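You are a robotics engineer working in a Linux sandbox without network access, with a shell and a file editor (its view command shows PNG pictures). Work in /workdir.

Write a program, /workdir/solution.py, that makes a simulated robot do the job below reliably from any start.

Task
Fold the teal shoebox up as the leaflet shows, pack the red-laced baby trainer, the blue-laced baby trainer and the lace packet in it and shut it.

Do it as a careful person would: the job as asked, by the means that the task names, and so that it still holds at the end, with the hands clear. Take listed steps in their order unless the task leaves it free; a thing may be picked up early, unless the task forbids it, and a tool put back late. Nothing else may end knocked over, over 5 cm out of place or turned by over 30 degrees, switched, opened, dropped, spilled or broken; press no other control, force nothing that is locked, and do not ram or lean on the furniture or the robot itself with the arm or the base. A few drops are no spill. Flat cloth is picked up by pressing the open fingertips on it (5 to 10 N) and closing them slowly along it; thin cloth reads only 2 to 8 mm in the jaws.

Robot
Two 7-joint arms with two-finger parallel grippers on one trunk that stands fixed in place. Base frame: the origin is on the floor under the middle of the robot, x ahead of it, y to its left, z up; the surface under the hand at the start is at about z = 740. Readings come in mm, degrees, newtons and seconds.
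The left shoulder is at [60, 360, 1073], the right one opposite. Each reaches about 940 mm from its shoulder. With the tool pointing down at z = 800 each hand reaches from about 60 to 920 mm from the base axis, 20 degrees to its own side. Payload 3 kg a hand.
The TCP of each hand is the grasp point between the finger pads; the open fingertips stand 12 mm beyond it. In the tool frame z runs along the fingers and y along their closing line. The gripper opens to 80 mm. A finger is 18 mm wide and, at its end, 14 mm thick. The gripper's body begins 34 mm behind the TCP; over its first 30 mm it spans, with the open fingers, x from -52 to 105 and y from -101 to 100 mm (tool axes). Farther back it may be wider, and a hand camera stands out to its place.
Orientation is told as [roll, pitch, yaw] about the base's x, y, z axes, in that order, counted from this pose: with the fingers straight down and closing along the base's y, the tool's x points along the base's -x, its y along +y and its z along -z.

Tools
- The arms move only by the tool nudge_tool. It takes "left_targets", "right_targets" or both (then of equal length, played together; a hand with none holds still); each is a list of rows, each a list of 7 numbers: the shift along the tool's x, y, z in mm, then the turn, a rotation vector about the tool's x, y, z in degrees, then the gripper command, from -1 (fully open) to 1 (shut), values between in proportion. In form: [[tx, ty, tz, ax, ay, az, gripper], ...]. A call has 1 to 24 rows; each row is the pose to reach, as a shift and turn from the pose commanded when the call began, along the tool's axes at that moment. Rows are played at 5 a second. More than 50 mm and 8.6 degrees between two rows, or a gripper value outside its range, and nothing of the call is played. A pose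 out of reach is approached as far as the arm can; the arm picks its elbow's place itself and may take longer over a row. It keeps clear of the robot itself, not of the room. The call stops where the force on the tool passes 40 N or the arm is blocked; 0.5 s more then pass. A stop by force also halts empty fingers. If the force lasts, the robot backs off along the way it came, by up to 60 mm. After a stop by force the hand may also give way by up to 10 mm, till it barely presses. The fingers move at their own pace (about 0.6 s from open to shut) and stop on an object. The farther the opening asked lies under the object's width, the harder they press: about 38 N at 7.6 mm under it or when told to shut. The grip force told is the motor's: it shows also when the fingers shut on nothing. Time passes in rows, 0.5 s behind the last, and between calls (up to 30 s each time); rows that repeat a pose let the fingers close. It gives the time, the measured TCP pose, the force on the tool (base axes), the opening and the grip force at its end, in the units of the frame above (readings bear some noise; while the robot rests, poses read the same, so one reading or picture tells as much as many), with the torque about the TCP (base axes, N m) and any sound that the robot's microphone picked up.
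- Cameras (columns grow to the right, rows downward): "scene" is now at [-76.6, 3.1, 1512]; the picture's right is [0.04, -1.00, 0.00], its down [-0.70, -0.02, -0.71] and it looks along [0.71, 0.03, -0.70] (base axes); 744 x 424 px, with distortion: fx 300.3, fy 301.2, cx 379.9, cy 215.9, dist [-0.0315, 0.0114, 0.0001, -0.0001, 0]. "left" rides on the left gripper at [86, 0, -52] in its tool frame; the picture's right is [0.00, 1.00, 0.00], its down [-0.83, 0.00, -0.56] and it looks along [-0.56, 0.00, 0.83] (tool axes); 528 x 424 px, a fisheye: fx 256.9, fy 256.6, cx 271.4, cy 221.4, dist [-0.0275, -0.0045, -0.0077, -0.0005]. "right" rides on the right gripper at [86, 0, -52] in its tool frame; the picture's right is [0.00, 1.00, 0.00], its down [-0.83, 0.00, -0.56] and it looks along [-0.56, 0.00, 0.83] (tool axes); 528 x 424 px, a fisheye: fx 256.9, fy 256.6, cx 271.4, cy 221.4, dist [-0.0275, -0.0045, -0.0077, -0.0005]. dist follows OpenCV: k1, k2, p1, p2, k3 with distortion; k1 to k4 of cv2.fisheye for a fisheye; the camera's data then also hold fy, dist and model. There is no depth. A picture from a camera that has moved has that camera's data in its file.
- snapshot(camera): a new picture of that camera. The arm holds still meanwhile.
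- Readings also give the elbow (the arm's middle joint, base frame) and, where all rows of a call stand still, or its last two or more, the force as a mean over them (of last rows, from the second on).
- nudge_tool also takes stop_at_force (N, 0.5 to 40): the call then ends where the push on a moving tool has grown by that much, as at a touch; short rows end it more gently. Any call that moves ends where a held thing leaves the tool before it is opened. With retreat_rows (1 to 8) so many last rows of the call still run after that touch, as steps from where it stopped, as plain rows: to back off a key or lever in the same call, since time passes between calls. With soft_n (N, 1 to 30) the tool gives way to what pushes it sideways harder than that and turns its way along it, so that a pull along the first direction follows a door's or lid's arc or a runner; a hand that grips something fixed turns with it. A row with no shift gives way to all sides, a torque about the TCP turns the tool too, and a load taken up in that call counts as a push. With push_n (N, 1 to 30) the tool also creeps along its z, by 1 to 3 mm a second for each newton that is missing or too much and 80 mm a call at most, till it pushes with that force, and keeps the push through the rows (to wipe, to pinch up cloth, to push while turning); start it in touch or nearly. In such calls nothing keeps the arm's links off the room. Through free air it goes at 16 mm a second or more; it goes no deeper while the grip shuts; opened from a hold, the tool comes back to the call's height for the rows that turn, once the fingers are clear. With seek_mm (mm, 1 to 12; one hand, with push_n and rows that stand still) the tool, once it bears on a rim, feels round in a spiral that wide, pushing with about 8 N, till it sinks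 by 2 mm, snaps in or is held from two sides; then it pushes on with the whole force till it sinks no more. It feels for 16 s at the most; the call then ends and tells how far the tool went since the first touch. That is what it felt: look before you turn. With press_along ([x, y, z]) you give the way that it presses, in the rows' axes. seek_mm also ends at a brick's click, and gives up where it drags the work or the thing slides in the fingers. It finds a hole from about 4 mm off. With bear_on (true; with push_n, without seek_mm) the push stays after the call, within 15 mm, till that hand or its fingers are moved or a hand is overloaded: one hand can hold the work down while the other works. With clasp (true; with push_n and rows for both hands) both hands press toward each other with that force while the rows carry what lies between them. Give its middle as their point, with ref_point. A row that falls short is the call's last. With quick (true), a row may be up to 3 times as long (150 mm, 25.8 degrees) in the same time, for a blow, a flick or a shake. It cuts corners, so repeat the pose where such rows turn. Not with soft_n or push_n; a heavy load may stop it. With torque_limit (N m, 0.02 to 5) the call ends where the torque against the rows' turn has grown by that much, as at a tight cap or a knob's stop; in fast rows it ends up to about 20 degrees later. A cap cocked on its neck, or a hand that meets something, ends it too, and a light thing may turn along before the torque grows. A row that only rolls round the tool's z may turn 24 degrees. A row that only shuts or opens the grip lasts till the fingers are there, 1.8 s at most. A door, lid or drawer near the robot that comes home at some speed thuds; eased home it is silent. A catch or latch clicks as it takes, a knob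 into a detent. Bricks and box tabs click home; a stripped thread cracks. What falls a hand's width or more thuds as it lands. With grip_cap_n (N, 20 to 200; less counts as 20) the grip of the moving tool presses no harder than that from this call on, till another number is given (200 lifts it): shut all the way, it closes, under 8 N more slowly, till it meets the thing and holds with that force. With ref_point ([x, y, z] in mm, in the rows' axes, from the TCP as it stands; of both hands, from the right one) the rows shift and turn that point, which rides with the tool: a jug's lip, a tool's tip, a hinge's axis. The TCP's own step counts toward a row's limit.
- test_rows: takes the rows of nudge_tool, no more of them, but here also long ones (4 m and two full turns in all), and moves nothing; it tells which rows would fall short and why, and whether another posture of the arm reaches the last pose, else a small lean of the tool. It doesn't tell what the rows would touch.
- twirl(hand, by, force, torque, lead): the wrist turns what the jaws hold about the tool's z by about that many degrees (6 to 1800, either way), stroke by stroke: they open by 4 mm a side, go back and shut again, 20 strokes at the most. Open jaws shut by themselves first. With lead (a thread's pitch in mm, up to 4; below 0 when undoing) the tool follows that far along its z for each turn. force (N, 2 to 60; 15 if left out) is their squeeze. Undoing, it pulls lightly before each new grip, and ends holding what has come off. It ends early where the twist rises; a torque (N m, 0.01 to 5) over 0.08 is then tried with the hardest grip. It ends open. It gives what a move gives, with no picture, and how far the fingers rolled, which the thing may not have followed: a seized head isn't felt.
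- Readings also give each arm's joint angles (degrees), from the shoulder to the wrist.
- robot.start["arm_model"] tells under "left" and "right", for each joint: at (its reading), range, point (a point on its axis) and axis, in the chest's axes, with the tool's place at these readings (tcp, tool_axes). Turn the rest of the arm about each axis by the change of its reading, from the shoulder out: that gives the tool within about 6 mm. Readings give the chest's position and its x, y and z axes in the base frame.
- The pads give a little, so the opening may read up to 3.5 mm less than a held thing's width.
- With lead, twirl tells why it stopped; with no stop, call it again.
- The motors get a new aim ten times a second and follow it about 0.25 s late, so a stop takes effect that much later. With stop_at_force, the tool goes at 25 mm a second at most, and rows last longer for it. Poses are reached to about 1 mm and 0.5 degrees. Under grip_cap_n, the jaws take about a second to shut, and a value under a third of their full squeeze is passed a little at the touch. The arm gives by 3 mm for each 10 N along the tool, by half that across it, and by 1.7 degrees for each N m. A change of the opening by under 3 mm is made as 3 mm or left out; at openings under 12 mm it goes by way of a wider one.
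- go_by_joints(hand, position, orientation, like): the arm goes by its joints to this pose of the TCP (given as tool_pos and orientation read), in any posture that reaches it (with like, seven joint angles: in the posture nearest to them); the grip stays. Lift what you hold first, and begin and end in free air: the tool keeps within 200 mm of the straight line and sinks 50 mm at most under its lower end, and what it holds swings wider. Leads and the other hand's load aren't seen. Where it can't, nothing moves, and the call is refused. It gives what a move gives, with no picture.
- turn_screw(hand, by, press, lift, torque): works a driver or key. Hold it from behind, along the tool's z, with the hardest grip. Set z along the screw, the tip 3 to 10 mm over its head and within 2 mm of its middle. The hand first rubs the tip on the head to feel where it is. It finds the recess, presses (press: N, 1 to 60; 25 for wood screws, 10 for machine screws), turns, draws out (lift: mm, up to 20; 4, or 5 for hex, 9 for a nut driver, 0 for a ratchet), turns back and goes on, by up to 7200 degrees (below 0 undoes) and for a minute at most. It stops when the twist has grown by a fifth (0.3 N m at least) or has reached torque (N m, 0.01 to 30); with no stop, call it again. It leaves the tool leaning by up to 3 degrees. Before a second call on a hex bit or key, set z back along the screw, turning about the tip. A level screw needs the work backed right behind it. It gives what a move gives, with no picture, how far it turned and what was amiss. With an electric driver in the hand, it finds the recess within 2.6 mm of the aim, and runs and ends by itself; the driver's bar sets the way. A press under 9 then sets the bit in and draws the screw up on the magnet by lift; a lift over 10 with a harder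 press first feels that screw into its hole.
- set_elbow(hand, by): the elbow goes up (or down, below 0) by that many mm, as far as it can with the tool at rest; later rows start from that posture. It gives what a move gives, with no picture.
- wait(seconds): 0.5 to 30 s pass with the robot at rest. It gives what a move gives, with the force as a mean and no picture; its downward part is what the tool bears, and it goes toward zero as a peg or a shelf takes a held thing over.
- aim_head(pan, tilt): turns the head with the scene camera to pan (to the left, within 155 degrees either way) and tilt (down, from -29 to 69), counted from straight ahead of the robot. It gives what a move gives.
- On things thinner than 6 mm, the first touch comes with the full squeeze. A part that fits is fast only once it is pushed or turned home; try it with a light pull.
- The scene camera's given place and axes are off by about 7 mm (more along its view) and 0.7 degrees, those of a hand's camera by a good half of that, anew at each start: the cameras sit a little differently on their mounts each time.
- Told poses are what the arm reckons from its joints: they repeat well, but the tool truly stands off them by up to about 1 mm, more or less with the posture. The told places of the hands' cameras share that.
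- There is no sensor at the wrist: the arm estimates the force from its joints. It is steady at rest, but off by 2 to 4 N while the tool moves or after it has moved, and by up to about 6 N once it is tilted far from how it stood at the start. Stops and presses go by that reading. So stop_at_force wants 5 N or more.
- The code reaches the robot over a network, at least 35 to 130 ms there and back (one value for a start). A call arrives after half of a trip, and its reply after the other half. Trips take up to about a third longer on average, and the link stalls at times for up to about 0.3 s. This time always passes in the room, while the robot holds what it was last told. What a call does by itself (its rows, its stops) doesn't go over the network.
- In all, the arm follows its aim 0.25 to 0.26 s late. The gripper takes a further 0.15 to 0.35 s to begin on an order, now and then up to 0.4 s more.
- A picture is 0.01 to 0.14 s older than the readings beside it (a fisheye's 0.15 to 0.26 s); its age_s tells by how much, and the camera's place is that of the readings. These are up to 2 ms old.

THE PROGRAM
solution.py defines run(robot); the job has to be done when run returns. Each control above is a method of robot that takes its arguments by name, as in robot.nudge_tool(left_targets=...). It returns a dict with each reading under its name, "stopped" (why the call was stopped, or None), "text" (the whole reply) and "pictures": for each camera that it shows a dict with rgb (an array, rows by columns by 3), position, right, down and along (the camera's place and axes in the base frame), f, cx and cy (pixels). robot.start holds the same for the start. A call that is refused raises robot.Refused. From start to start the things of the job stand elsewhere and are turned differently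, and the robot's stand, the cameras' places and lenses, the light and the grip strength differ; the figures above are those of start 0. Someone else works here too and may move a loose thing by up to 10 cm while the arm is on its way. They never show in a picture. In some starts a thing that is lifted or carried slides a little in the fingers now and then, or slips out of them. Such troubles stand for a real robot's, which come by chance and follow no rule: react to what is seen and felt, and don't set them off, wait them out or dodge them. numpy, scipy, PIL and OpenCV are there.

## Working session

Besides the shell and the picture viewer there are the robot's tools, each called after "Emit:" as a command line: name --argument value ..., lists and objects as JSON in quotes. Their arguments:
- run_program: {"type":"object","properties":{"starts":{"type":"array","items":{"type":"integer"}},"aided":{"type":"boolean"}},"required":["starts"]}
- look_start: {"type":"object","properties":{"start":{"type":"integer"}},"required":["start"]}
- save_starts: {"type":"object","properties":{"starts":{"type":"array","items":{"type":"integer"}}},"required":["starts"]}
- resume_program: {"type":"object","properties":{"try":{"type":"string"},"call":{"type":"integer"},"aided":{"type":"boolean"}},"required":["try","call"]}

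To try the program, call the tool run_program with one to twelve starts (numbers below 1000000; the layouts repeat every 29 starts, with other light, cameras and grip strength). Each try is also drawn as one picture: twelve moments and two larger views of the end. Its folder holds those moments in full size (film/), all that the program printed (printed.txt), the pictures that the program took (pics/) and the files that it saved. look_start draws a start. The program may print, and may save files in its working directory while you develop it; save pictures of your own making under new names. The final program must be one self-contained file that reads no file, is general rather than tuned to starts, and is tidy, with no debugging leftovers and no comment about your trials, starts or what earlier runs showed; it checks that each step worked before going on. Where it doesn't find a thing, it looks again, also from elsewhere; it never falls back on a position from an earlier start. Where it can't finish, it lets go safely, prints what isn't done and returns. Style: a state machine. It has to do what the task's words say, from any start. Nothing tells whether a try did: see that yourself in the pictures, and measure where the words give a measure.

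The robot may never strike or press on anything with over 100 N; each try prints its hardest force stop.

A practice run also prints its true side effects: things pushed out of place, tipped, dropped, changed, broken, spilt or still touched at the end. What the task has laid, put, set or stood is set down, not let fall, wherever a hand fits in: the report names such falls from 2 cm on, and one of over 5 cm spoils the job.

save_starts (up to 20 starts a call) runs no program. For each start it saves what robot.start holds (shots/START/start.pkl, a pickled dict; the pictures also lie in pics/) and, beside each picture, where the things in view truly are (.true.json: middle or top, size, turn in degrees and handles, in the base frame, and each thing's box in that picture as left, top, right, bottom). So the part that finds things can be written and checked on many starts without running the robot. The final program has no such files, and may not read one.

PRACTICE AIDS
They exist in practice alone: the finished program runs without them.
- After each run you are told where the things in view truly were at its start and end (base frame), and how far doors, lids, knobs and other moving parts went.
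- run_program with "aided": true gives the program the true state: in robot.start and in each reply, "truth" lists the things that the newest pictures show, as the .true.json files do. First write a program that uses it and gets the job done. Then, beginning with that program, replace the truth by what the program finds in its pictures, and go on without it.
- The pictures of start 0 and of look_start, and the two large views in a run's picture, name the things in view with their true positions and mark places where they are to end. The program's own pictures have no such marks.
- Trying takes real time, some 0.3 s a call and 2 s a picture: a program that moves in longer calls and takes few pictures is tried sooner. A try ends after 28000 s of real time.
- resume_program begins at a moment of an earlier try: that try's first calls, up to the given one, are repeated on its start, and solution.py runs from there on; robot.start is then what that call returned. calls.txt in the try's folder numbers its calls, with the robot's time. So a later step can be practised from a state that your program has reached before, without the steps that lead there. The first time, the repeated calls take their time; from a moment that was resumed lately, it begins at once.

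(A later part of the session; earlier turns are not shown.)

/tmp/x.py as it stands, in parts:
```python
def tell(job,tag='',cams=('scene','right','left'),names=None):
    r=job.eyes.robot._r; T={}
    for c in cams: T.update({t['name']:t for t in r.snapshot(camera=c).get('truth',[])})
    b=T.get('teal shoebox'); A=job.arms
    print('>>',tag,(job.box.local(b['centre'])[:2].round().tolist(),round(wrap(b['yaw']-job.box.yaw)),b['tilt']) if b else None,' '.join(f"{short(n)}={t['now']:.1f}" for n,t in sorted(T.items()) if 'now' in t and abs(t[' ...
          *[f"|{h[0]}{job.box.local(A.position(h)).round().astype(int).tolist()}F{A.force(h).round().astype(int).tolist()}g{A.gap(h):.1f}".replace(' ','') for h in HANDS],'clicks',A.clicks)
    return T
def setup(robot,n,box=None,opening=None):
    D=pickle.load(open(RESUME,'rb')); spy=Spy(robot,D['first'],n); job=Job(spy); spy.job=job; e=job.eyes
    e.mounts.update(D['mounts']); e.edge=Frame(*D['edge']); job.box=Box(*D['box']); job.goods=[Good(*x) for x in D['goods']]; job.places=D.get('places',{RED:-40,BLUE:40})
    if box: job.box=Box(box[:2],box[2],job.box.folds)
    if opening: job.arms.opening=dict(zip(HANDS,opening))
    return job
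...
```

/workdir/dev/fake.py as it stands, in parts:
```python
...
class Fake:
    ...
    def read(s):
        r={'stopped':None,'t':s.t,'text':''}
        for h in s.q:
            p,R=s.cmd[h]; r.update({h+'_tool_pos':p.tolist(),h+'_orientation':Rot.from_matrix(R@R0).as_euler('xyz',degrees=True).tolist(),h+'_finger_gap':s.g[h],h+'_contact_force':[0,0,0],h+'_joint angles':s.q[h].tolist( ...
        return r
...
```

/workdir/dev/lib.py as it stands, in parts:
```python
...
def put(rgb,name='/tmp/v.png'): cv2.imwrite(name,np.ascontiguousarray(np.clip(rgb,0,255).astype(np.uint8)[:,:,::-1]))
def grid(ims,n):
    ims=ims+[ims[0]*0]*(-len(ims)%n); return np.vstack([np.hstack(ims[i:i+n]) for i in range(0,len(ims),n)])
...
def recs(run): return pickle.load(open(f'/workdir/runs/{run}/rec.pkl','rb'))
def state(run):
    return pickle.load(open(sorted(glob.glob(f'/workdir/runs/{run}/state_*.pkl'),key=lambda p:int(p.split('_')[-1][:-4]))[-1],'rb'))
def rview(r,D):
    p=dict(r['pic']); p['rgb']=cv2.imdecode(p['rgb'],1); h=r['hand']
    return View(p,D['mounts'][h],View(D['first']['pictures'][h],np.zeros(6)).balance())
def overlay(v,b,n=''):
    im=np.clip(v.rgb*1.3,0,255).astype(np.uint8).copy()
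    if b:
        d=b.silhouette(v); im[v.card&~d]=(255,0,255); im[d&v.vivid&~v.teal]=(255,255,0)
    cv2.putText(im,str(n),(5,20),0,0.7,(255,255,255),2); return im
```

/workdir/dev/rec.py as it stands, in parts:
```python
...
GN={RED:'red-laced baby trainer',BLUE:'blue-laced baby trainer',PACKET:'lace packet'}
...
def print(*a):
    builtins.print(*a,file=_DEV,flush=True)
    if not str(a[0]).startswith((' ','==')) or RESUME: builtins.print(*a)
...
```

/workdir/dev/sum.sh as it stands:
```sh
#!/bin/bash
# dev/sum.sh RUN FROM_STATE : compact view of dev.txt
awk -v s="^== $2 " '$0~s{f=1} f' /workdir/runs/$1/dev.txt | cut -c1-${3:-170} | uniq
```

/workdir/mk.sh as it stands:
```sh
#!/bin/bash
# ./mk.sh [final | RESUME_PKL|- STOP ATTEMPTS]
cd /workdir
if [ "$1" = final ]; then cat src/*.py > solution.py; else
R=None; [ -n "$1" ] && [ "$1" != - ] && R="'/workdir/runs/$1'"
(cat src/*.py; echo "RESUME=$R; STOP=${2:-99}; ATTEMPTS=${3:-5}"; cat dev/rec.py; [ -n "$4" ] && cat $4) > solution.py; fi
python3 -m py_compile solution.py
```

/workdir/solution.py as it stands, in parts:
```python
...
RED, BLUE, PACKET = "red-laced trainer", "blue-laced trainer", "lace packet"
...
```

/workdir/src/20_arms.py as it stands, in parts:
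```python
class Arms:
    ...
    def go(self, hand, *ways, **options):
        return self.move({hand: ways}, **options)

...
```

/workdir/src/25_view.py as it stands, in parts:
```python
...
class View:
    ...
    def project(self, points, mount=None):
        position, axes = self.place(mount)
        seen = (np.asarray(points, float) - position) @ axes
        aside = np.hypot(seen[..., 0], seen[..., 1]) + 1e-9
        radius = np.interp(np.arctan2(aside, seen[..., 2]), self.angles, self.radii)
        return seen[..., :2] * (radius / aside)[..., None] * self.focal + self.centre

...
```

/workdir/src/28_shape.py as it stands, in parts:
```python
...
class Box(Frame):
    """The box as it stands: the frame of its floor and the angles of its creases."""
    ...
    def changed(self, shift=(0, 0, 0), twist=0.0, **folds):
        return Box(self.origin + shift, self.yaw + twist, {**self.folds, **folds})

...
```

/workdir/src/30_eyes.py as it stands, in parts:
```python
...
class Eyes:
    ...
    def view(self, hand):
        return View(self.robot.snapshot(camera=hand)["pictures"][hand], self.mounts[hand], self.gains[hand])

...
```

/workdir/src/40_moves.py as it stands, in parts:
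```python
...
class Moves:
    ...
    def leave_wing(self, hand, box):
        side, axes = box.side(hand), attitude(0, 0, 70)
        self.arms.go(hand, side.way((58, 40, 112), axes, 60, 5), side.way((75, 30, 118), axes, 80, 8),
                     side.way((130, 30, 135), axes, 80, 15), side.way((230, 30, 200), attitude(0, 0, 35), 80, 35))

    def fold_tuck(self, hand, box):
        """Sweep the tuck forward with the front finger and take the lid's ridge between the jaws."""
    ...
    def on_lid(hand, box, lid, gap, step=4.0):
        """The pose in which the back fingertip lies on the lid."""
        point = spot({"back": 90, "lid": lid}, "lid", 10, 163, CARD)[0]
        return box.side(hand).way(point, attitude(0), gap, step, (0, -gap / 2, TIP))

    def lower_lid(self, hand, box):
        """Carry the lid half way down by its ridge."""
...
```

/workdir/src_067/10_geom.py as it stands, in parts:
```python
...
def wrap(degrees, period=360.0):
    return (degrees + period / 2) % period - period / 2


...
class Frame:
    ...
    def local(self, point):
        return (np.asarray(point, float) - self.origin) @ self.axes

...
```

Emit:
run_program --starts '[4,7,12,17]' --aided true

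```text
start 4: the program ran to its end; ended at 825 s after 463 calls; force stops 0; side effects: none; picture: runs/077_start4/film.png
truly, at the start (base frame, mm): teal shoebox middle [531.0, 37.0, 747.0], turned -90.0 degrees; red-laced baby trainer middle [706.0, 297.0, 766.0], turned 153.0 degrees; teal shoebox inside top [535.0, 37.0, 748.0], turned -90.0 degrees; blue-laced baby trainer middle [674.0, -168.0, 766.0], turned 63.0 degrees; lace packet middle [442.0, -220.0, 755.0], turned 2.0 degrees; teal shoebox right inner wall middle [530.0, -139.0, 747.0], turned to -0.0 degrees (shut 90.0, open 0.0); teal shoebox right wall top middle [530.0, -108.0, 747.0], turned to -0.0 degrees (shut 90.0, open 0.0); teal shoebox right outer wall middle [530.0, -78.0, 747.0], turned to 0.0 degrees (shut 90.0, open 0.0); teal shoebox right front ear middle [447.0, -71.0, 747.0], turned to -0.0 degrees (shut 90.0, open 0.0); teal shoebox right back ear middle [613.0, -71.0, 747.0], turned to 0.0 degrees (shut 90.0, open 0.0); teal shoebox left inner wall middle [531.0, 213.0, 747.0], turned to -0.0 degrees (shut 90.0, open 0.0); teal shoebox left wall top middle [531.0, 182.0, 747.0], turned to -0.0 degrees (shut 90.0, open 0.0); teal shoebox front wall middle [447.0, 37.0, 747.0], turned to 0.0 degrees (shut 90.0, open 0.0); teal shoebox left back ear middle [614.0, 145.0, 747.0], turned to 0.0 degrees (shut 90.0, open 0.0); teal shoebox right lid wing middle [700.0, -62.0, 747.0], turned to 0.0 degrees (shut 90.0, open 0.0); teal shoebox left outer wall middle [531.0, 151.0, 747.0], turned to 0.0 degrees (shut 90.0, open 0.0)
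truly, at the end (base frame, mm): teal shoebox left wall top middle [491.0, 79.0, 804.0], turned to 88.5 degrees (shut 90.0, open 0.0); teal shoebox right wall top middle [496.0, -89.0, 804.0], turned to 89.0 degrees (shut 90.0, open 0.0); teal shoebox left lid wing middle [491.0, 68.0, 781.0], turned to 102.2 degrees (shut 90.0, open 0.0); teal shoebox right lid wing middle [495.0, -82.0, 781.0], turned to 92.6 degrees (shut 90.0, open 0.0); teal shoebox left outer wall middle [491.0, 81.0, 776.0], turned to 89.6 degrees (shut 90.0, open 0.0); teal shoebox left inner wall middle [491.0, 76.0, 776.0], turned to 91.6 degrees (shut 90.0, open 0.0); teal shoebox right outer wall middle [496.0, -91.0, 776.0], turned to 89.6 degrees (shut 90.0, open 0.0); teal shoebox right inner wall middle [496.0, -86.0, 776.0], turned to 91.2 degrees (shut 90.0, open 0.0); teal shoebox lid middle [494.0, -5.0, 802.0], turned to 91.3 degrees (shut 90.0, open 0.0); teal shoebox front wall middle [437.0, -7.0, 775.0], turned to 89.4 degrees (shut 90.0, open 0.0); packing kit board middle [606.0, 37.0, 743.0], turned -90.0 degrees
truly, parts that move: teal shoebox right inner wall turns from 90 (shut) to 0 (open) degrees: -0 at the start, -0 to 98.2 on the way, 91.2 at the end; teal shoebox right wall top turns from 90 (shut) to 0 (open) degrees: -0 at the start, -0.1 to 100 on the way, 89 at the end; teal shoebox right outer wall turns from 90 (shut) to 0 (open) degrees: 0 at the start, -2.7 to 90.5 on the way, 89.6 at the end; teal shoebox right front ear turns from 90 (shut) to 0 (open) degrees: -0 at the start, -0 to 172 on the way, 89.5 at the end; teal shoebox right back ear turns from 90 (shut) to 0 (open) degrees: 0 at the start, -36.2 to 160.6 on the way, 89.5 at the end; teal shoebox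 left inner wall turns from 90 (shut) to 0 (open) degrees: -0 at the start, -0 to 107.4 on the way, 91.6 at the end; teal shoebox left wall top turns from 90 (shut) to 0 (open) degrees: -0 at the start, -0.1 to 103.6 on the way, 88.5 at the end; teal shoebox front wall turns from 90 (shut) to 0 (open) degrees: 0 at the start, 0 to 124.9 on the way, 89.4 at the end
The box is folded, packed and shut.

start 7: the program ran to its end; ended at 852 s after 494 calls; force stops 2, the hardest at 40 N; side effects: none; picture: runs/077_start7/film.png
truly, at the start (base frame, mm): teal shoebox middle [609.0, 36.0, 747.0], turned -176.0 degrees; red-laced baby trainer middle [754.0, 241.0, 766.0], turned 162.0 degrees; teal shoebox inside top [610.0, 32.0, 748.0], turned -176.0 degrees; blue-laced baby trainer middle [733.0, -293.0, 766.0], turned 109.0 degrees; lace packet middle [488.0, -244.0, 755.0], turned 35.0 degrees; teal shoebox front wall middle [603.0, 120.0, 747.0], turned to 0.0 degrees (shut 90.0, open 0.0); teal shoebox left front ear middle [711.0, 127.0, 747.0], turned to -0.0 degrees (shut 90.0, open 0.0); teal shoebox right front ear middle [495.0, 111.0, 747.0], turned to -0.0 degrees (shut 90.0, open 0.0); teal shoebox left outer wall middle [724.0, 45.0, 747.0], turned to 0.0 degrees (shut 90.0, open 0.0); teal shoebox right outer wall middle [495.0, 28.0, 747.0], turned to 0.0 degrees (shut 90.0, open 0.0); teal shoebox tuck flap middle [629.0, -211.0, 747.0], turned to 0.0 degrees (shut 90.0, open 0.0); teal shoebox left wall top middle [754.0, 48.0, 747.0], turned to -0.0 degrees (shut 90.0, open 0.0); teal shoebox right wall top middle [465.0, 25.0, 747.0], turned to -0.0 degrees (shut 90.0, open 0.0); teal shoebox right lid wing middle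 [524.0, -140.0, 747.0], turned to 0.0 degrees (shut 90.0, open 0.0); packing kit board middle [618.0, -28.0, 743.0], turned -90.0 degrees; teal shoebox left inner wall middle [784.0, 50.0, 747.0], turned to -0.0 degrees (shut 90.0, open 0.0)
truly, at the end (base frame, mm): teal shoebox right wall top middle [515.0, -56.0, 804.0], turned to 87.2 degrees (shut 90.0, open 0.0); teal shoebox left wall top middle [501.0, 111.0, 804.0], turned to 87.8 degrees (shut 90.0, open 0.0); teal shoebox right lid wing middle [514.0, -49.0, 781.0], turned to 92.7 degrees (shut 90.0, open 0.0); teal shoebox left lid wing middle [501.0, 101.0, 781.0], turned to 100.3 degrees (shut 90.0, open 0.0); teal shoebox right outer wall middle [515.0, -58.0, 776.0], turned to 89.5 degrees (shut 90.0, open 0.0); teal shoebox left outer wall middle [501.0, 113.0, 776.0], turned to 89.6 degrees (shut 90.0, open 0.0); teal shoebox right inner wall middle [515.0, -53.0, 776.0], turned to 92.1 degrees (shut 90.0, open 0.0); teal shoebox left inner wall middle [501.0, 109.0, 776.0], turned to 92.4 degrees (shut 90.0, open 0.0); teal shoebox lid middle [508.0, 28.0, 802.0], turned to 91.4 degrees (shut 90.0, open 0.0); teal shoebox back wall middle [563.0, 32.0, 776.0], turned to 90.7 degrees (shut 90.0, open 0.0); teal shoebox front wall middle [452.0, 23.0, 775.0], turned to 89.4 degrees (shut 90.0, open 0.0); packing kit board middle [618.0, -28.0, 743.0], turned -90.0 degrees
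truly, parts that move: teal shoebox front wall turns from 90 (shut) to 0 (open) degrees: 0 at the start, 0 to 126.1 on the way, 89.4 at the end; teal shoebox left front ear turns from 90 (shut) to 0 (open) degrees: -0 at the start, -0 to 172 on the way, 89.5 at the end; teal shoebox right front ear turns from 90 (shut) to 0 (open) degrees: -0 at the start, -0 to 172 on the way, 89.5 at the end; teal shoebox left outer wall turns from 90 (shut) to 0 (open) degrees: 0 at the start, -2.5 to 90.5 on the way, 89.6 at the end; teal shoebox right outer wall turns from 90 (shut) to 0 (open) degrees: 0 at the start, -1.5 to 90.6 on the way, 89.5 at the end; teal shoebox tuck flap turns from 90 (shut) to 0 (open) degrees: 0 at the start, -0.6 to 113.1 on the way, 88 at the end; teal shoebox left wall top turns from 90 (shut) to 0 (open) degrees: -0 at the start, -0.1 to 103.9 on the way, 87.8 at the end; teal shoebox right wall top turns from 90 (shut) to 0 (open) degrees: -0 at the start, -0.1 to 88.3 on the way, 87.2 at the end
A push on the wall ends early: the arm was stopped: stopped in row 1 (right hand): the force on the tool passed its limit at 40 N (the readings are from after the stop); the commanded pose is now the measured one.
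A push on the wall ends early: the arm was stopped: stopped in row 1 (left hand): the force on the tool passed its limit at 40 N (the readings are from after the stop); the commanded pose is now the measured one.
The box is folded, packed and shut.

start 12: the program ran to its end; ended at 763 s after 437 calls; force stops 0; side effects: none; picture: runs/077_start12/film.png
truly, at the start (base frame, mm): teal shoebox middle [561.0, 32.0, 747.0], turned -127.0 degrees; red-laced baby trainer middle [667.0, 293.0, 766.0], turned 76.0 degrees; teal shoebox inside top [564.0, 30.0, 748.0], turned -127.0 degrees; blue-laced baby trainer middle [727.0, -264.0, 766.0], turned 131.0 degrees; lace packet middle [534.0, -303.0, 755.0], turned -40.0 degrees; teal shoebox left front ear middle [560.0, 168.0, 747.0], turned to -0.0 degrees (shut 90.0, open 0.0); teal shoebox right lid wing middle [636.0, -149.0, 747.0], turned to 0.0 degrees (shut 90.0, open 0.0); teal shoebox right back ear middle [562.0, -104.0, 747.0], turned to 0.0 degrees (shut 90.0, open 0.0); teal shoebox left wall top middle [649.0, 148.0, 747.0], turned to -0.0 degrees (shut 90.0, open 0.0); teal shoebox left inner wall middle [667.0, 172.0, 747.0], turned to -0.0 degrees (shut 90.0, open 0.0); teal shoebox left outer wall middle [630.0, 123.0, 747.0], turned to 0.0 degrees (shut 90.0, open 0.0); teal shoebox right inner wall middle [455.0, -108.0, 747.0], turned to -0.0 degrees (shut 90.0, open 0.0); teal shoebox right wall top middle [473.0, -84.0, 747.0], turned to -0.0 degrees (shut 90.0, open 0.0); teal shoebox front wall middle [494.0, 83.0, 747.0], turned to 0.0 degrees (shut 90.0, open 0.0); teal shoebox right outer wall middle [492.0, -59.0, 747.0], turned to 0.0 degrees (shut 90.0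, open 0.0); teal shoebox left back ear middle [692.0, 68.0, 747.0], turned to 0.0 degrees (shut 90.0, open 0.0)
truly, at the end (base frame, mm): teal shoebox right wall top middle [505.0, -90.0, 804.0], turned to 88.2 degrees (shut 90.0, open 0.0); teal shoebox left wall top middle [498.0, 78.0, 804.0], turned to 89.2 degrees (shut 90.0, open 0.0); teal shoebox right lid wing middle [504.0, -83.0, 781.0], turned to 90.8 degrees (shut 90.0, open 0.0); teal shoebox left lid wing middle [498.0, 68.0, 781.0], turned to 99.3 degrees (shut 90.0, open 0.0); teal shoebox right outer wall middle [505.0, -92.0, 776.0], turned to 89.5 degrees (shut 90.0, open 0.0); teal shoebox left outer wall middle [498.0, 80.0, 776.0], turned to 89.6 degrees (shut 90.0, open 0.0); teal shoebox right inner wall middle [505.0, -87.0, 776.0], turned to 91.1 degrees (shut 90.0, open 0.0); teal shoebox left inner wall middle [498.0, 75.0, 776.0], turned to 91.1 degrees (shut 90.0, open 0.0); teal shoebox lid middle [502.0, -6.0, 802.0], turned to 91.2 degrees (shut 90.0, open 0.0); teal shoebox front wall middle [445.0, -8.0, 775.0], turned to 89.4 degrees (shut 90.0, open 0.0); packing kit board middle [611.0, 25.0, 743.0], turned -90.0 degrees
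truly, parts that move: teal shoebox left front ear turns from 90 (shut) to 0 (open) degrees: -0 at the start, -0.1 to 172 on the way, 89.5 at the end; teal shoebox right lid wing turns from 90 (shut) to 0 (open) degrees: 0 at the start, 0 to 172 on the way, 90.8 at the end; teal shoebox right back ear turns from 90 (shut) to 0 (open) degrees: 0 at the start, -40.6 to 163.7 on the way, 89.5 at the end; teal shoebox left wall top turns from 90 (shut) to 0 (open) degrees: -0 at the start, -0.1 to 103.5 on the way, 89.2 at the end; teal shoebox left inner wall turns from 90 (shut) to 0 (open) degrees: -0 at the start, -0 to 101.8 on the way, 91.1 at the end; teal shoebox left outer wall turns from 90 (shut) to 0 (open) degrees: 0 at the start, -3.3 to 90.5 on the way, 89.6 at the end; teal shoebox right inner wall turns from 90 (shut) to 0 (open) degrees: -0 at the start, -0 to 99.4 on the way, 91.1 at the end; teal shoebox right wall top turns from 90 (shut) to 0 (open) degrees: -0 at the start, -0.1 to 98.1 on the way, 88.2 at the end
The box is folded, packed and shut.

start 17: the program ran to its end; ended at 906 s after 521 calls; force stops 2, the hardest at 42 N; side effects: none; picture: runs/077_start17/film.png
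truly, at the start (base frame, mm): teal shoebox middle [608.0, -87.0, 747.0], turned -3.0 degrees; red-laced baby trainer middle [655.0, 275.0, 766.0], turned -90.0 degrees; teal shoebox inside top [608.0, -83.0, 748.0], turned -3.0 degrees; blue-laced baby trainer middle [664.0, -295.0, 766.0], turned 135.0 degrees; lace packet middle [469.0, -377.0, 755.0], turned -54.0 degrees; teal shoebox left lid wing middle [519.0, 88.0, 747.0], turned to 0.0 degrees (shut 90.0, open 0.0); teal shoebox tuck flap middle [623.0, 161.0, 747.0], turned to 0.0 degrees (shut 90.0, open 0.0); teal shoebox lid middle [618.0, 81.0, 747.0], turned to 0.0 degrees (shut 90.0, open 0.0); teal shoebox left front ear middle [495.0, -163.0, 747.0], turned to -0.0 degrees (shut 90.0, open 0.0); teal shoebox left back ear middle [505.0, 2.0, 747.0], turned to 0.0 degrees (shut 90.0, open 0.0); teal shoebox front wall middle [603.0, -171.0, 747.0], turned to 0.0 degrees (shut 90.0, open 0.0); teal shoebox back wall middle [613.0, -2.0, 747.0], turned to -0.0 degrees (shut 90.0, open 0.0); packing kit board middle [610.0, -25.0, 743.0], turned -90.0 degrees; teal shoebox right lid wing middle [717.0, 77.0, 747.0], turned to 0.0 degrees (shut 90.0, open 0.0); teal shoebox left outer wall middle [494.0, -80.0, 747.0], turned to 0.0 degrees (shut 90.0, open 0.0); teal shoebox left wall top middle [463.0, -78.0, 747.0], turned to -0.0 degrees (shut 90.0, open 0.0)
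truly, at the end (base frame, mm): teal shoebox middle [572.0, -31.0, 747.0], turned -81.0 degrees; red-laced baby trainer middle [566.0, 18.0, 768.0], turned -88.0 degrees; blue-laced baby trainer middle [580.0, -84.0, 768.0], turned -77.0 degrees; lace packet middle [576.0, -33.0, 757.0], turned -82.0 degrees; teal shoebox left lid wing middle [556.0, 42.0, 818.0], turned to 97.0 degrees (shut 90.0, open 0.0); teal shoebox right lid wing middle [580.0, -107.0, 818.0], turned to 92.3 degrees (shut 90.0, open 0.0); teal shoebox tuck flap middle [512.0, -40.0, 857.0], turned to 52.9 degrees (shut 90.0, open 0.0); teal shoebox left wall top middle [559.0, 52.0, 804.0], turned to 88.2 degrees (shut 90.0, open 0.0); teal shoebox right wall top middle [585.0, -114.0, 804.0], turned to 88.4 degrees (shut 90.0, open 0.0); teal shoebox lid middle [581.0, -30.0, 834.0], turned to 55.0 degrees (shut 90.0, open 0.0); teal shoebox left outer wall middle [558.0, 54.0, 776.0], turned to 89.5 degrees (shut 90.0, open 0.0); teal shoebox right outer wall middle [585.0, -116.0, 776.0], turned to 89.5 degrees (shut 90.0, open 0.0); teal shoebox front wall middle [517.0, -40.0, 775.0], turned to 90.9 degrees (shut 90.0, open 0.0); teal shoebox back wall middle [627.0, -22.0, 776.0], turned to 91.3 degrees (shut 90.0, open 0.0); packing kit board middle [611.0, -25.0, 743.0], turned -90.0 degrees
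truly, parts that move: teal shoebox left lid wing turns from 90 (shut) to 0 (open) degrees: 0 at the start, 0 to 172 on the way, 97 at the end; teal shoebox tuck flap turns from 90 (shut) to 0 (open) degrees: 0 at the start, -0.1 to 106.8 on the way, 52.9 at the end; teal shoebox lid turns from 90 (shut) to 0 (open) degrees: 0 at the start, -0.5 to 87.4 on the way, 55 at the end; teal shoebox left front ear turns from 90 (shut) to 0 (open) degrees: -0 at the start, -0 to 172 on the way, 89.5 at the end; teal shoebox left back ear turns from 90 (shut) to 0 (open) degrees: 0 at the start, -32.7 to 162.6 on the way, 89.5 at the end; teal shoebox front wall turns from 90 (shut) to 0 (open) degrees: 0 at the start, 0 to 125.2 on the way, 90.9 at the end; teal shoebox back wall turns from 90 (shut) to 0 (open) degrees: -0 at the start, -0 to 155.4 on the way, 91.3 at the end; teal shoebox right lid wing turns from 90 (shut) to 0 (open) degrees: 0 at the start, 0 to 172 on the way, 92.3 at the end
A push on the wall ends early: the arm was stopped: stopped in row 1 (right hand): the force on the tool passed its limit at 40 N (the readings are from after the stop); the commanded pose is now the measured one.
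Trying to pack the red-laced trainer: the thing has slipped out of the fingers.
Trying to pack the red-laced trainer: the red-laced trainer has shifted in the fingers.
Trying to shut the lid: the arm was stopped: stopped in row 8 (right hand): the force on the tool passed its limit at 42 N (the readings are from after the stop); the commanded pose is now the measured one.
Trying to shut the lid: the crease 'lid' is not folded far enough.
Trying to shut the lid: the crease 'lid' is not folded far enough.
Trying to shut the lid: the crease 'lid' is not folded far enough.
Trying to shut the lid: the crease 'lid' is not folded far enough.
Not done: shut the lid.
```

```bash
cd /workdir && cp -r src src_077; dev/sum.sh 077_start17 7 | grep -v '^  good\|None (' | head -48; awk '$1>=452 && $1<=470' runs/077_start17/log.txt
```

```text
== 7 pack the red-laced trainer call 242 t465  
   TEXT 259 stopped in row 3 (left hand): the held thing left the tool; the commanded pose is now the measured one
  TROUBLE at 259 ('l', [-266.0, 129.0, 53.0], [-1.0, -0.0, 2.0], 13.0, [17, 30, -3, 121, 4, 28, 10]) ('r', [250.0, 53.0, 265.0], [-1.0, 0.0, 0.0], 79.7, [10, -6, -2, 135,
Trying to pack the red-laced trainer: the thing has slipped out of the fingers.
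  box 267 [488. -40.] -90.4 ('err', [0.9, 0.3], -0.4) m0.023 back=91 lid=2/4 tuck=12/11
== 7 pack the red-laced trainer call 268 t501  
  held 287 mid 18.4 sag -4.4 tilt 4.3 bias [-0.0, -12.0] gap 23.2 ('true', [2.1, 21.3, -14.5], 14)
  TROUBLE at 287 ('l', [-266.0, -30.0, 53.0], [1.0, -2.0, 1.0], 23.2, [21, 15, -2, 151, 1, 15, 17]) ('r', [250.0, 54.0, 265.0], [1.0, 0.0, -0.0], 79.7, [9, -6, -1, 135, 0
Trying to pack the red-laced trainer: the red-laced trainer has shifted in the fingers.
   TEXT 288 stopped in row 7 (left hand): the force on the tool changed by as much as was asked; the commanded pose now li
  box 297 [488. -40.] -90.3 ('err', [1.0, 0.4], -0.3) m0.023 back=91 lid=2/4 tuck=12/11
== 7 pack the red-laced trainer call 298 t542  
  held 316 mid 20.3 sag 0.4 tilt -0.0 bias [0.0, -12.0] gap 24.4 ('true', [0.1, 22.1, -8.9], 0)
  held 318 mid 20.2 sag 0.4 tilt 0.1 bias [0.0, -12.0] gap 24.4 ('true', [-0.5, 21.5, -9.1], 0)
  held 320 mid 20.3 sag 0.2 tilt -0.1 bias [0.0, -12.0] gap 24.4 ('true', [0.0, 21.5, -8.3], 0)
  box 329 [490. -39.] -91.6 ('err', [-0.1, -0.2], -0.6) m0.031 back=91 lid=2/4 tuck=11/11
  at_box red- [[-35, -35, 25], [-34, 31, 12]] ([-34, 2, 22], 5, 0)
== 8 pack the blue-laced trainer call 330 t586  
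  held 351 mid 20.1 sag 1.8 tilt 0.4 bias [1.0, -14.0] gap 23.9 ('true', [-0.5, 21.3, -8.9], 1)
  held 353 mid 20.2 sag 1.3 tilt 0.2 bias [1.0, -14.0] gap 23.9 ('true', [0.0, 20.7, -8.6], 1)
  held 355 mid 20.3 sag 1.0 tilt -0.1 bias [1.0, -14.0] gap 23.9 ('true', [0.2, 21.1, -8.6], 1)
  box 364 [490. -39.] -91.0 ('err', [0.5, -0.0], 0.0) m0.043 back=91 lid=2/4 tuck=11/11
  at_box blue [[37, -35, 27], [36, 32, 14]] ([36, 1, 22], -2, 0)
== 9 make room between the trainers call 365 t644  
  box 377 [491. -39.] -91.1 ('err', [0.7, 0.1], -0.1) m0.053 back=91 lid=3/4 tuck=11/11
  at_box red- [[-45, -35, 30], [-40, 33, 15]] ([-44, 2, 22], -4, 0)
  at_box blue [[50, -33, 37], [47, 36, 19]] ([52, 2, 22], 4, 0)
== 10 pack the lace packet call 378 t671  
  held 396 mid 19.9 sag -0.4 tilt 0.3 bias [3.0, 1.0] gap 28.8 ('true', [0.3, 18.6, -11.7], 0)
  held 398 mid 19.8 sag -0.5 tilt 0.9 bias [3.0, 1.0] gap 28.8 ('true', [0.1, 18.6, -11.7], 0)
  held 400 mid 19.7 sag -0.5 tilt 1.4 bias [3.0, 1.0] gap 28.8 ('true', [0.5, 19.1, -11.3], 0)
  box 409 [491. -39.] -91.1 ('err', [0.6, 0.2], -0.1) m0.055 back=91 lid=2/4 tuck=11/11
  at_box lace [[3, -24, 15], [2, 27, 13]] ([2, 2, 11], 0, 0)
== 11 fold the wings in call 410 t716  
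  box 429 [495. -45.] -88.3 ('err', [1.3, 0.1], -0.3) m0.041 back=91/89 lid=-2/0 tuck=5/4 Lwing=166/172 Rwing=92/93
== 12 shut the lid call 430 t759  
   TEXT 438 stopped in row 8 (right hand): the force on the tool passed its limit at 42 N (the readings are from after the
  TROUBLE at 438 ('l', [-229.0, 31.0, 200.0], [2.0, 1.0, 1.0], 79.7, [-22, 1, 35, 141, 54, 42, -117]) ('r', [10.0, -22.0, 91.0], [-1.0, 0.0, 2.0], 69.9, [37, 17, 0, 137, 
Trying to shut the lid: the arm was stopped: stopped in row 8 (right hand): the force on the tool passed its limit at 42 N (the readings are from after the stop); the com
  box 448 [502. -45.] -88.2 ('err', [-0.8, -0.3], -0.2) m0.040 lid=38/38 tuck=65/64 back=91 Lwing=93/103 Rwing=92/93
== 12 shut the lid call 449 t798  
  box 463 [513. -45.] -88.4 ('err', [-0.6, 0.2], -0.4) m0.031 lid=52/52 tuck=54/53 back=91 Lwing=93/99 Rwing=92/93
  TROUBLE at 463 ('l', [-139.0, -8.0, 264.0], [0.0, 0.0, 3.0], 79.7, [24, -1, 7, 130, 0, 51, -59]) ('r', [140.0, -15.0, 265.0], [0.0, -0.0, 1.0], 79.9, [19, -8, 3, 137, 1
Trying to shut the lid: the crease 'lid' is not folded far enough.
  box 465 [513. -45.] -88.4 ('err', [-0.7, 0.1], -0.4) m0.034 lid=52/52 tuck=54/53 back=91 Lwing=93/99 Rwing=92/93
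== 12 shut the lid call 466 t824  
  box 479 [531. -42.] -86.3 ('err', [-1.2, -0.5], -0.3) m0.034 lid=54/54 tuck=52/52 back=91 Lwing=93/99 Rwing=92/93
  TROUBLE at 479 ('l', [-136.0, -9.0, 265.0], [0.0, -0.0, 1.0], 79.7, [24, 0, 7, 128, 0, 52, -59]) ('r', [142.0, -27.0, 264.0], [0.0, -1.0, 1.0], 79.9, [19, -6, 2, 135, 0
452 nudge t807 r[9,-17,89]F[2,0,1]g54.9
453 nudge t809 r[10,-25,89]F[1,1,1]g69.9
454 nudge t811 r[10,-29,72]F[-2,-1,6]g69.4
455 nudge t812 r[10,-29,72]F[-3,-1,7]g69.4
456 nudge t813 r[10,-28,72]F[-4,-2,10]g69.3
457 nudge t816 r[239,-40,200]F[-1,1,0]g79.9
458 go_by t818 l[-251,1,265]F[0,0,1]g79.7 r[140,-5,265]F[0,0,0]g79.9
459 nudge t818 r[140,-4,265]F[0,0,0]g79.9
460 go_by t820 l[-141,4,265]F[0,-1,2]g79.7 r[140,-4,265]F[0,0,1]g79.9
461 nudge t822 l[-139,4,264]F[0,0,3]g79.7
466 wait t824 l[-139,-8,264]F[0,0,3]g79.7 r[140,-15,265]F[0,0,1]g79.9
467 nudge t826 l[-250,-4,266]F[0,-2,1]g79.7
468 nudge t830 r[10,-15,106]F[-2,-2,-1]g54.9
469 nudge t832 r[10,-19,88]F[0,-1,2]g54.9
470 nudge t833 r[10,-27,88]F[0,-1,1]g69.9
```

```bash
cd /workdir && for s in 17 4 7 12; do n=$(grep '^== 12' runs/077_start$s/dev.txt | head -1 | awk '{print $7}'); echo "# $s $n"; awk -v n=$n '$1>n+1 && $1<=n+10' runs/077_start$s/log.txt; dev/sum.sh 077_start$s 11 | sed -n 2p; done; ls runs/077_start17/film
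```

```text
# 17 430
432 nudge t762 r[40,135,269]F[0,0,-1]g79.9
433 nudge t767 r[11,46,175]F[1,-1,2]g49.7
434 nudge t771 l[-229,30,201]F[0,1,0]g79.7
435 nudge t775 r[11,-13,110]F[-1,-1,4]g52.4
436 nudge t777 r[11,-15,96]F[2,-1,16]g56.3
437 nudge t778 r[10,-23,95]F[3,-1,12]g70.1
438 nudge t780 r[10,-22,91]F[-1,0,2]g69.9 STOP
439 nudge t783 l[-269,30,258]F[2,1,0]g79.7
440 nudge t784 l[-329,32,266]F[2,0,0]g79.7
  box 429 [495. -45.] -88.3 ('err', [1.3, 0.1], -0.3) m0.041 back=91/89 lid=-2/0 tuck=5/4 Lwing=166/172 Rwing=92/93
# 4 445
447 nudge t796 r[41,135,270]F[2,-3,3]g80.0
448 nudge t801 r[11,46,175]F[1,-2,4]g49.8
449 nudge t805 l[-230,30,200]F[0,-1,-1]g79.4
450 nudge t809 r[10,-13,110]F[0,-3,5]g52.3
451 nudge t811 r[10,-19,90]F[0,-1,7]g55.7
452 nudge t812 r[11,-26,89]F[2,-2,3]g70.0
453 nudge t814 r[10,-30,71]F[1,-1,4]g70.0
454 nudge t815 r[10,-30,70]F[1,-2,6]g70.0
455 nudge t816 r[10,-30,69]F[0,-3,8]g69.8
  box 425 [492.  -0.] -90.8 ('err', [0.5, -0.3], -0.8) m0.047 back=91 lid=2/3 tuck=8/9
# 7 475
477 nudge t822 r[41,135,271]F[-1,1,-1]g80.1
478 nudge t826 r[10,46,175]F[2,1,0]g49.7
479 nudge t830 l[-230,31,201]F[1,0,-1]g80.1
480 nudge t834 r[10,-12,110]F[0,2,3]g52.1
481 nudge t836 r[10,-17,91]F[-1,-1,8]g53.5
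482 nudge t837 r[10,-25,89]F[3,1,1]g70.0
483 nudge t839 r[10,-29,71]F[0,2,3]g70.0
484 nudge t840 r[10,-28,70]F[0,2,4]g69.6
485 nudge t841 r[10,-28,70]F[-1,1,7]g69.6
  box 474 [509.  29.] -85.7 ('err', [1.1, 1.6], -0.7) m0.036 back=92/90 lid=-2/-0 tuck=2/0 Lwing=165/172 Rwing=92/93
# 12 419
421 nudge t735 r[40,135,270]F[-2,0,0]g79.7
422 nudge t740 r[10,47,174]F[-1,-1,2]g49.6
423 nudge t744 l[-229,30,201]F[0,0,1]g80.0
424 nudge t748 r[10,-12,109]F[-3,1,4]g51.8
425 nudge t749 r[10,-17,90]F[-2,2,4]g55.5
426 nudge t751 r[10,-25,89]F[1,0,-1]g69.8
427 nudge t753 r[10,-28,70]F[0,1,4]g69.8
428 nudge t754 r[10,-28,69]F[-1,-1,6]g69.8
429 nudge t754 r[10,-28,69]F[-3,-1,7]g69.4
  box 418 [503.  -5.] -87.7 ('err', [2.2, 2.1], -0.7) m0.045 back=92/90 lid=-2/0 tuck=6/4 Lwing=167/172 Rwing=92/92
00_0s.png
01_38s.png
02_73s.png
03_99s.png
04_146s.png
05_206s.png
06_293s.png
07_407s.png
08_566s.png
09_665s.png
10_780s.png
11_906s.png
```

```bash
cd /workdir && cat > /tmp/a.py <<'E'
exec(open('/workdir/dev/lib.py').read())
ims=[]
for run in sys.argv[1:]:
    R=recs(run); T={}; D=state(run)
    print(run)
    for i,r in enumerate(R):
        T.update(r['T'])
        if 'box' in r and r['tag'] in('make room between the trainers','pack the lace packet','fold the wings in'):
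            b=T['teal shoebox']; B=Box(b['centre'],b['yaw']); e=B.local([*r['box'][0]])
            print('  ',r['n'],r['tag'][:14],'boxerr',e[:2].round(1),*[(k[:4],B.local(T[k]['centre']).round(0).tolist(),round(wrap(T[k]['yaw']-b['yaw'])),T[k]['tilt']) for k in T if ('trainer' in k or 'packet' in k) and abs(B.local(T[k]['centre'])[0])<85])
            if run.endswith('17') and r['tag'] in('pack the lace packet','fold the wings in'):
                for q in R[i-1:i+1] if 'lace' in r['tag'] else [r]:
                    v=rview(q,D); c=v.project(B((0,0,40))).astype(int); ims.append(cv2.resize(overlay(v,None)[c[1]-90:c[1]+90,c[0]-90:c[0]+90],None,fx=2.6,fy=2.6,interpolation=cv2.INTER_CUBIC))
if ims: put(grid(ims,3))
E
python3 /tmp/a.py 077_start17 077_start4 077_start7 077_start12
```

```text
077_start17
   377 make room betw boxerr [-0.2  0.7] ('red-', [-44.0, 3.0, 22.0], -4, 0) ('blue', [52.0, 3.0, 22.0], 4, 0)
   409 pack the lace  boxerr [-0.2  0.6] ('red-', [-47.0, 3.0, 22.0], -6, 0) ('blue', [52.0, 3.0, 22.0], 4, 0) ('lace', [2.0, 3.0, 11.0], 0, 0)
   429 fold the wings boxerr [-0.   1.3] ('red-', [-46.0, 3.0, 22.0], -6, 0) ('blue', [52.0, 1.0, 22.0], 4, 0) ('lace', [3.0, 5.0, 11.0], 0, 0)
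077_start4
   369 make room betw boxerr [0.2 0.5] ('red-', [-45.0, 4.0, 22.0], -6, 0) ('blue', [52.0, 3.0, 22.0], 7, 0)
   385 pack the lace  boxerr [1.1 0. ] ('red-', [-45.0, 3.0, 22.0], -6, 0) ('blue', [52.0, 3.0, 22.0], 7, 0)
   414 pack the lace  boxerr [ 1.3 -0.3] ('red-', [-45.0, 3.0, 22.0], -6, 0) ('blue', [52.0, 3.0, 22.0], 7, 0) ('lace', [3.0, 5.0, 11.0], -180, 0)
   425 fold the wings boxerr [0.3 0.5] ('red-', [-44.0, 3.0, 22.0], -6, 0) ('blue', [52.0, 3.0, 22.0], 7, 0) ('lace', [5.0, 5.0, 11.0], -180, 0)
   444 fold the wings boxerr [0.8 0.9] ('red-', [-44.0, 4.0, 22.0], -7, 0) ('blue', [53.0, 1.0, 22.0], 8, 0) ('lace', [4.0, 10.0, 11.0], -180, 0)
077_start7
   413 make room betw boxerr [-1.2  1.5] ('red-', [-48.0, 4.0, 22.0], -5, 0) ('blue', [47.0, 3.0, 22.0], 6, 0)
   429 pack the lace  boxerr [-0.5  1.2] ('red-', [-46.0, 4.0, 22.0], -5, 0) ('blue', [47.0, 1.0, 22.0], 5, 0)
   454 pack the lace  boxerr [0.1 1. ] ('red-', [-46.0, 4.0, 22.0], -5, 0) ('blue', [51.0, 2.0, 22.0], 8, 0) ('lace', [3.0, 3.0, 11.0], -180, 0)
   474 fold the wings boxerr [-1.5  1.3] ('red-', [-47.0, 3.0, 22.0], -5, 0) ('blue', [50.0, 2.0, 22.0], 8, 0) ('lace', [2.0, 6.0, 11.0], -180, 0)
077_start12
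   357 make room betw boxerr [-0.2  1.2] ('red-', [-45.0, 3.0, 22.0], -6, 0) ('blue', [52.0, 3.0, 22.0], 9, 0)
   373 pack the lace  boxerr [-0.9  1.8] ('red-', [-45.0, 3.0, 22.0], -6, 0) ('blue', [52.0, 4.0, 22.0], 9, 0)
   398 pack the lace  boxerr [-0.9  1.8] ('red-', [-47.0, 3.0, 22.0], -7, 0) ('blue', [52.0, 4.0, 22.0], 9, 0) ('lace', [1.0, 2.0, 11.0], -1, 0)
   418 fold the wings boxerr [-2.   2.3] ('red-', [-47.0, -1.0, 22.0], -7, 0) ('blue', [52.0, 1.0, 22.0], 11, 0) ('lace', [1.0, -2.0, 11.0], -1, 0)
```

View /tmp/v.png

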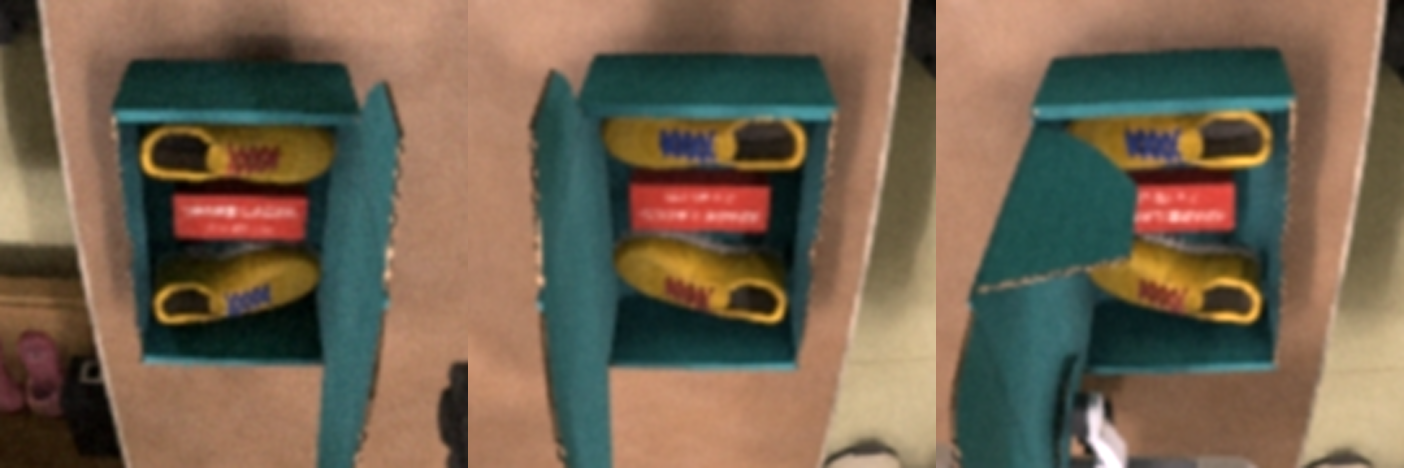

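```bash
cd /workdir && cat > /tmp/e.py <<'E'
def run(robot):
    job=setup(robot,430); m=job.moves; A=job.arms; A.opening['left']=0
    box=job.box=job.box.changed(Lwing=93)
    def t(tag):
        T=tell(job,tag,cams=('scene','left'),names=('lid','tuck','Lwing','Rwing','front','back'))
        r=T.get(GN[RED]); b=T.get('teal shoebox')
        if r and b: print('     red',Box(b['centre'],b['yaw']).local(r['centre']).round(1).tolist(),round(wrap(r['yaw']-b['yaw'])),r['tilt'])
    m.fold_tuck('right',box); t('tuck')
    m.leave_wing('left',box); t('left')
    m.lower_lid('right',box); t('low'); job.eyes.view('left')
    for lid in (53,55,58,61,64,67):
        A.go('right',m.on_lid('right',box,lid,55)); t(lid); job.eyes.view('left')
    pickle.dump(job.eyes.robot.rec,open('rec.pkl','wb'))
E
cat dev/trace.py /tmp/e.py > /tmp/x.py; ./mk.sh 077_start17/state_430.pkl 99 1 /tmp/x.py
```

```text
(no output)
```

Emit:
resume_program --try "077_start17" --call 430 --aided true

```text
start 17: the program ran to its end; ended at 785 s after 36 calls; force stops 1, the hardest at 40 N; side effects: baby box lid is still touched; baby box flap is still touched; picture: runs/078_start17/film.png
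truly, at the start (base frame, mm): teal shoebox middle [608.0, -87.0, 747.0], turned -3.0 degrees; red-laced baby trainer middle [655.0, 275.0, 766.0], turned -90.0 degrees; teal shoebox inside top [608.0, -83.0, 748.0], turned -3.0 degrees; blue-laced baby trainer middle [664.0, -295.0, 766.0], turned 135.0 degrees; lace packet middle [469.0, -377.0, 755.0], turned -54.0 degrees; teal shoebox left lid wing middle [519.0, 88.0, 747.0], turned to 0.0 degrees (shut 90.0, open 0.0); teal shoebox tuck flap middle [623.0, 161.0, 747.0], turned to 0.0 degrees (shut 90.0, open 0.0); teal shoebox lid middle [618.0, 81.0, 747.0], turned to 0.0 degrees (shut 90.0, open 0.0); teal shoebox left front ear middle [495.0, -163.0, 747.0], turned to -0.0 degrees (shut 90.0, open 0.0); teal shoebox left back ear middle [505.0, 2.0, 747.0], turned to 0.0 degrees (shut 90.0, open 0.0); teal shoebox front wall middle [603.0, -171.0, 747.0], turned to 0.0 degrees (shut 90.0, open 0.0); teal shoebox back wall middle [613.0, -2.0, 747.0], turned to -0.0 degrees (shut 90.0, open 0.0); packing kit board middle [610.0, -25.0, 743.0], turned -90.0 degrees; teal shoebox right lid wing middle [717.0, 77.0, 747.0], turned to 0.0 degrees (shut 90.0, open 0.0); teal shoebox left outer wall middle [494.0, -80.0, 747.0], turned to 0.0 degrees (shut 90.0, open 0.0); teal shoebox left wall top middle [463.0, -78.0, 747.0], turned to -0.0 degrees (shut 90.0, open 0.0)
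truly, at the end (base frame, mm): teal shoebox middle [498.0, -46.0, 747.0], turned -87.0 degrees; blue-laced baby trainer middle [501.0, -97.0, 768.0], turned -84.0 degrees; teal shoebox lid middle [502.0, -45.0, 825.0], turned to 66.6 degrees (shut 90.0, open 0.0); teal shoebox tuck flap middle [449.0, -48.0, 820.0], turned to 106.4 degrees (shut 90.0, open 0.0); teal shoebox front wall middle [442.0, -48.0, 775.0], turned to 89.9 degrees (shut 90.0, open 0.0); teal shoebox right lid wing middle [496.0, -122.0, 806.0], turned to 93.0 degrees (shut 90.0, open 0.0); teal shoebox right wall top middle [502.0, -129.0, 804.0], turned to 88.4 degrees (shut 90.0, open 0.0); teal shoebox left lid wing middle [490.0, 27.0, 806.0], turned to 103.3 degrees (shut 90.0, open 0.0); teal shoebox back wall middle [554.0, -43.0, 776.0], turned to 91.3 degrees (shut 90.0, open 0.0); teal shoebox right outer wall middle [502.0, -132.0, 776.0], turned to 89.5 degrees (shut 90.0, open 0.0); teal shoebox left wall top middle [495.0, 38.0, 804.0], turned to 88.2 degrees (shut 90.0, open 0.0); teal shoebox left inner wall middle [495.0, 35.0, 776.0], turned to 91.1 degrees (shut 90.0, open 0.0); teal shoebox left outer wall middle [495.0, 40.0, 776.0], turned to 89.5 degrees (shut 90.0, open 0.0); packing kit board middle [611.0, -25.0, 743.0], turned -90.0 degrees; scraper kit board middle [650.0, -25.0, 518.0], turned -90.0 degrees
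truly, parts that move: teal shoebox left lid wing turns from 90 (shut) to 0 (open) degrees: 0 at the start, 0 to 172 on the way, 103.3 at the end; teal shoebox tuck flap turns from 90 (shut) to 0 (open) degrees: 0 at the start, -0.1 to 111.3 on the way, 106.4 at the end; teal shoebox lid turns from 90 (shut) to 0 (open) degrees: 0 at the start, -0.5 to 66.6 on the way, 66.6 at the end; teal shoebox left front ear turns from 90 (shut) to 0 (open) degrees: -0 at the start, -0 to 172 on the way, 89.5 at the end; teal shoebox left back ear turns from 90 (shut) to 0 (open) degrees: 0 at the start, -32.7 to 162.6 on the way, 89.5 at the end; teal shoebox front wall turns from 90 (shut) to 0 (open) degrees: 0 at the start, 0 to 125.2 on the way, 89.9 at the end; teal shoebox back wall turns from 90 (shut) to 0 (open) degrees: -0 at the start, -0 to 155.4 on the way, 91.3 at the end; teal shoebox right lid wing turns from 90 (shut) to 0 (open) degrees: 0 at the start, 0 to 172 on the way, 93 at the end
>> tuck ([1.0, 1.0], 1, 0) back=89.6 Lwing=172.0 Rwing=93.1 tuck=97.8 |l[-60,54,112]F[2,5,-1]g5.0 |r[11,45,176]F[1,-1,2]g49.8 clicks 0
     red [-46.9, 2.5, 22.0] -7 0
>> left ([4.0, -5.0], 4, 0) back=89.3 Lwing=103.5 Rwing=93.1 tuck=99.6 |l[-230,30,200]F[0,1,0]g79.7 |r[11,45,175]F[0,-1,1]g49.8 clicks 0
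     red [-47.0, 2.9, 22.0] -7 0
>> low ([1.0, 3.0], 1, 0) back=91.3 front=89.9 Lwing=103.3 lid=47.9 Rwing=93.0 tuck=110.6 |l[-230,30,200]F[0,2,-1]g79.7 |r[12,-13,110]F[-1,1,3]g51.9 clicks 0
     red [-47.0, 1.5, 22.0] -7 0
>> 53 ([1.0, 3.0], 1, 0) back=91.1 front=89.9 Lwing=103.3 lid=53.5 Rwing=93.0 tuck=111.3 |l[-230,30,200]F[0,2,-1]g79.7 |r[11,-13,102]F[-2,-1,5]g55.2 clicks 0
     red [-46.9, 2.5, 22.0] -7 0
>> 55 ([1.0, 3.0], 1, 0) back=91.1 front=89.9 Lwing=103.3 lid=55.6 Rwing=93.0 tuck=110.7 |l[-230,30,200]F[0,2,-1]g79.7 |r[11,-14,100]F[-1,-2,4]g55.2 clicks 0
     red [-46.9, 2.5, 22.0] -7 0
>> 58 ([1.0, 3.0], 1, 0) back=91.2 front=89.9 Lwing=103.3 lid=58.6 Rwing=93.0 tuck=109.4 |l[-230,30,200]F[0,2,-1]g79.7 |r[11,-15,98]F[-1,0,4]g55.3 clicks 0
     red [-46.9, 2.5, 22.0] -7 0
>> 61 ([1.0, 3.0], 1, 0) back=91.2 front=89.9 Lwing=103.3 lid=61.8 Rwing=93.0 tuck=108.3 |l[-230,30,200]F[0,2,-1]g79.7 |r[11,-17,96]F[-2,-2,5]g55.4 clicks 0
     red [-46.9, 2.5, 22.0] -7 0
>> 64 ([1.0, 3.0], 1, 0) back=91.3 front=89.9 Lwing=103.3 lid=64.2 Rwing=93.0 tuck=107.1 |l[-230,30,200]F[0,2,-1]g79.7 |r[11,-18,93]F[0,-2,4]g55.4 clicks 0
     red [-46.9, 2.5, 22.0] -7 0
>> 67 ([1.0, 3.0], 1, 0) back=91.3 front=89.9 Lwing=103.3 lid=66.6 Rwing=93.0 tuck=106.5 |l[-230,30,200]F[0,2,-1]g79.7 |r[11,-19,91]F[-1,-1,4]g55.4 clicks 0
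     red [-46.9, 2.5, 22.0] -7 0
```

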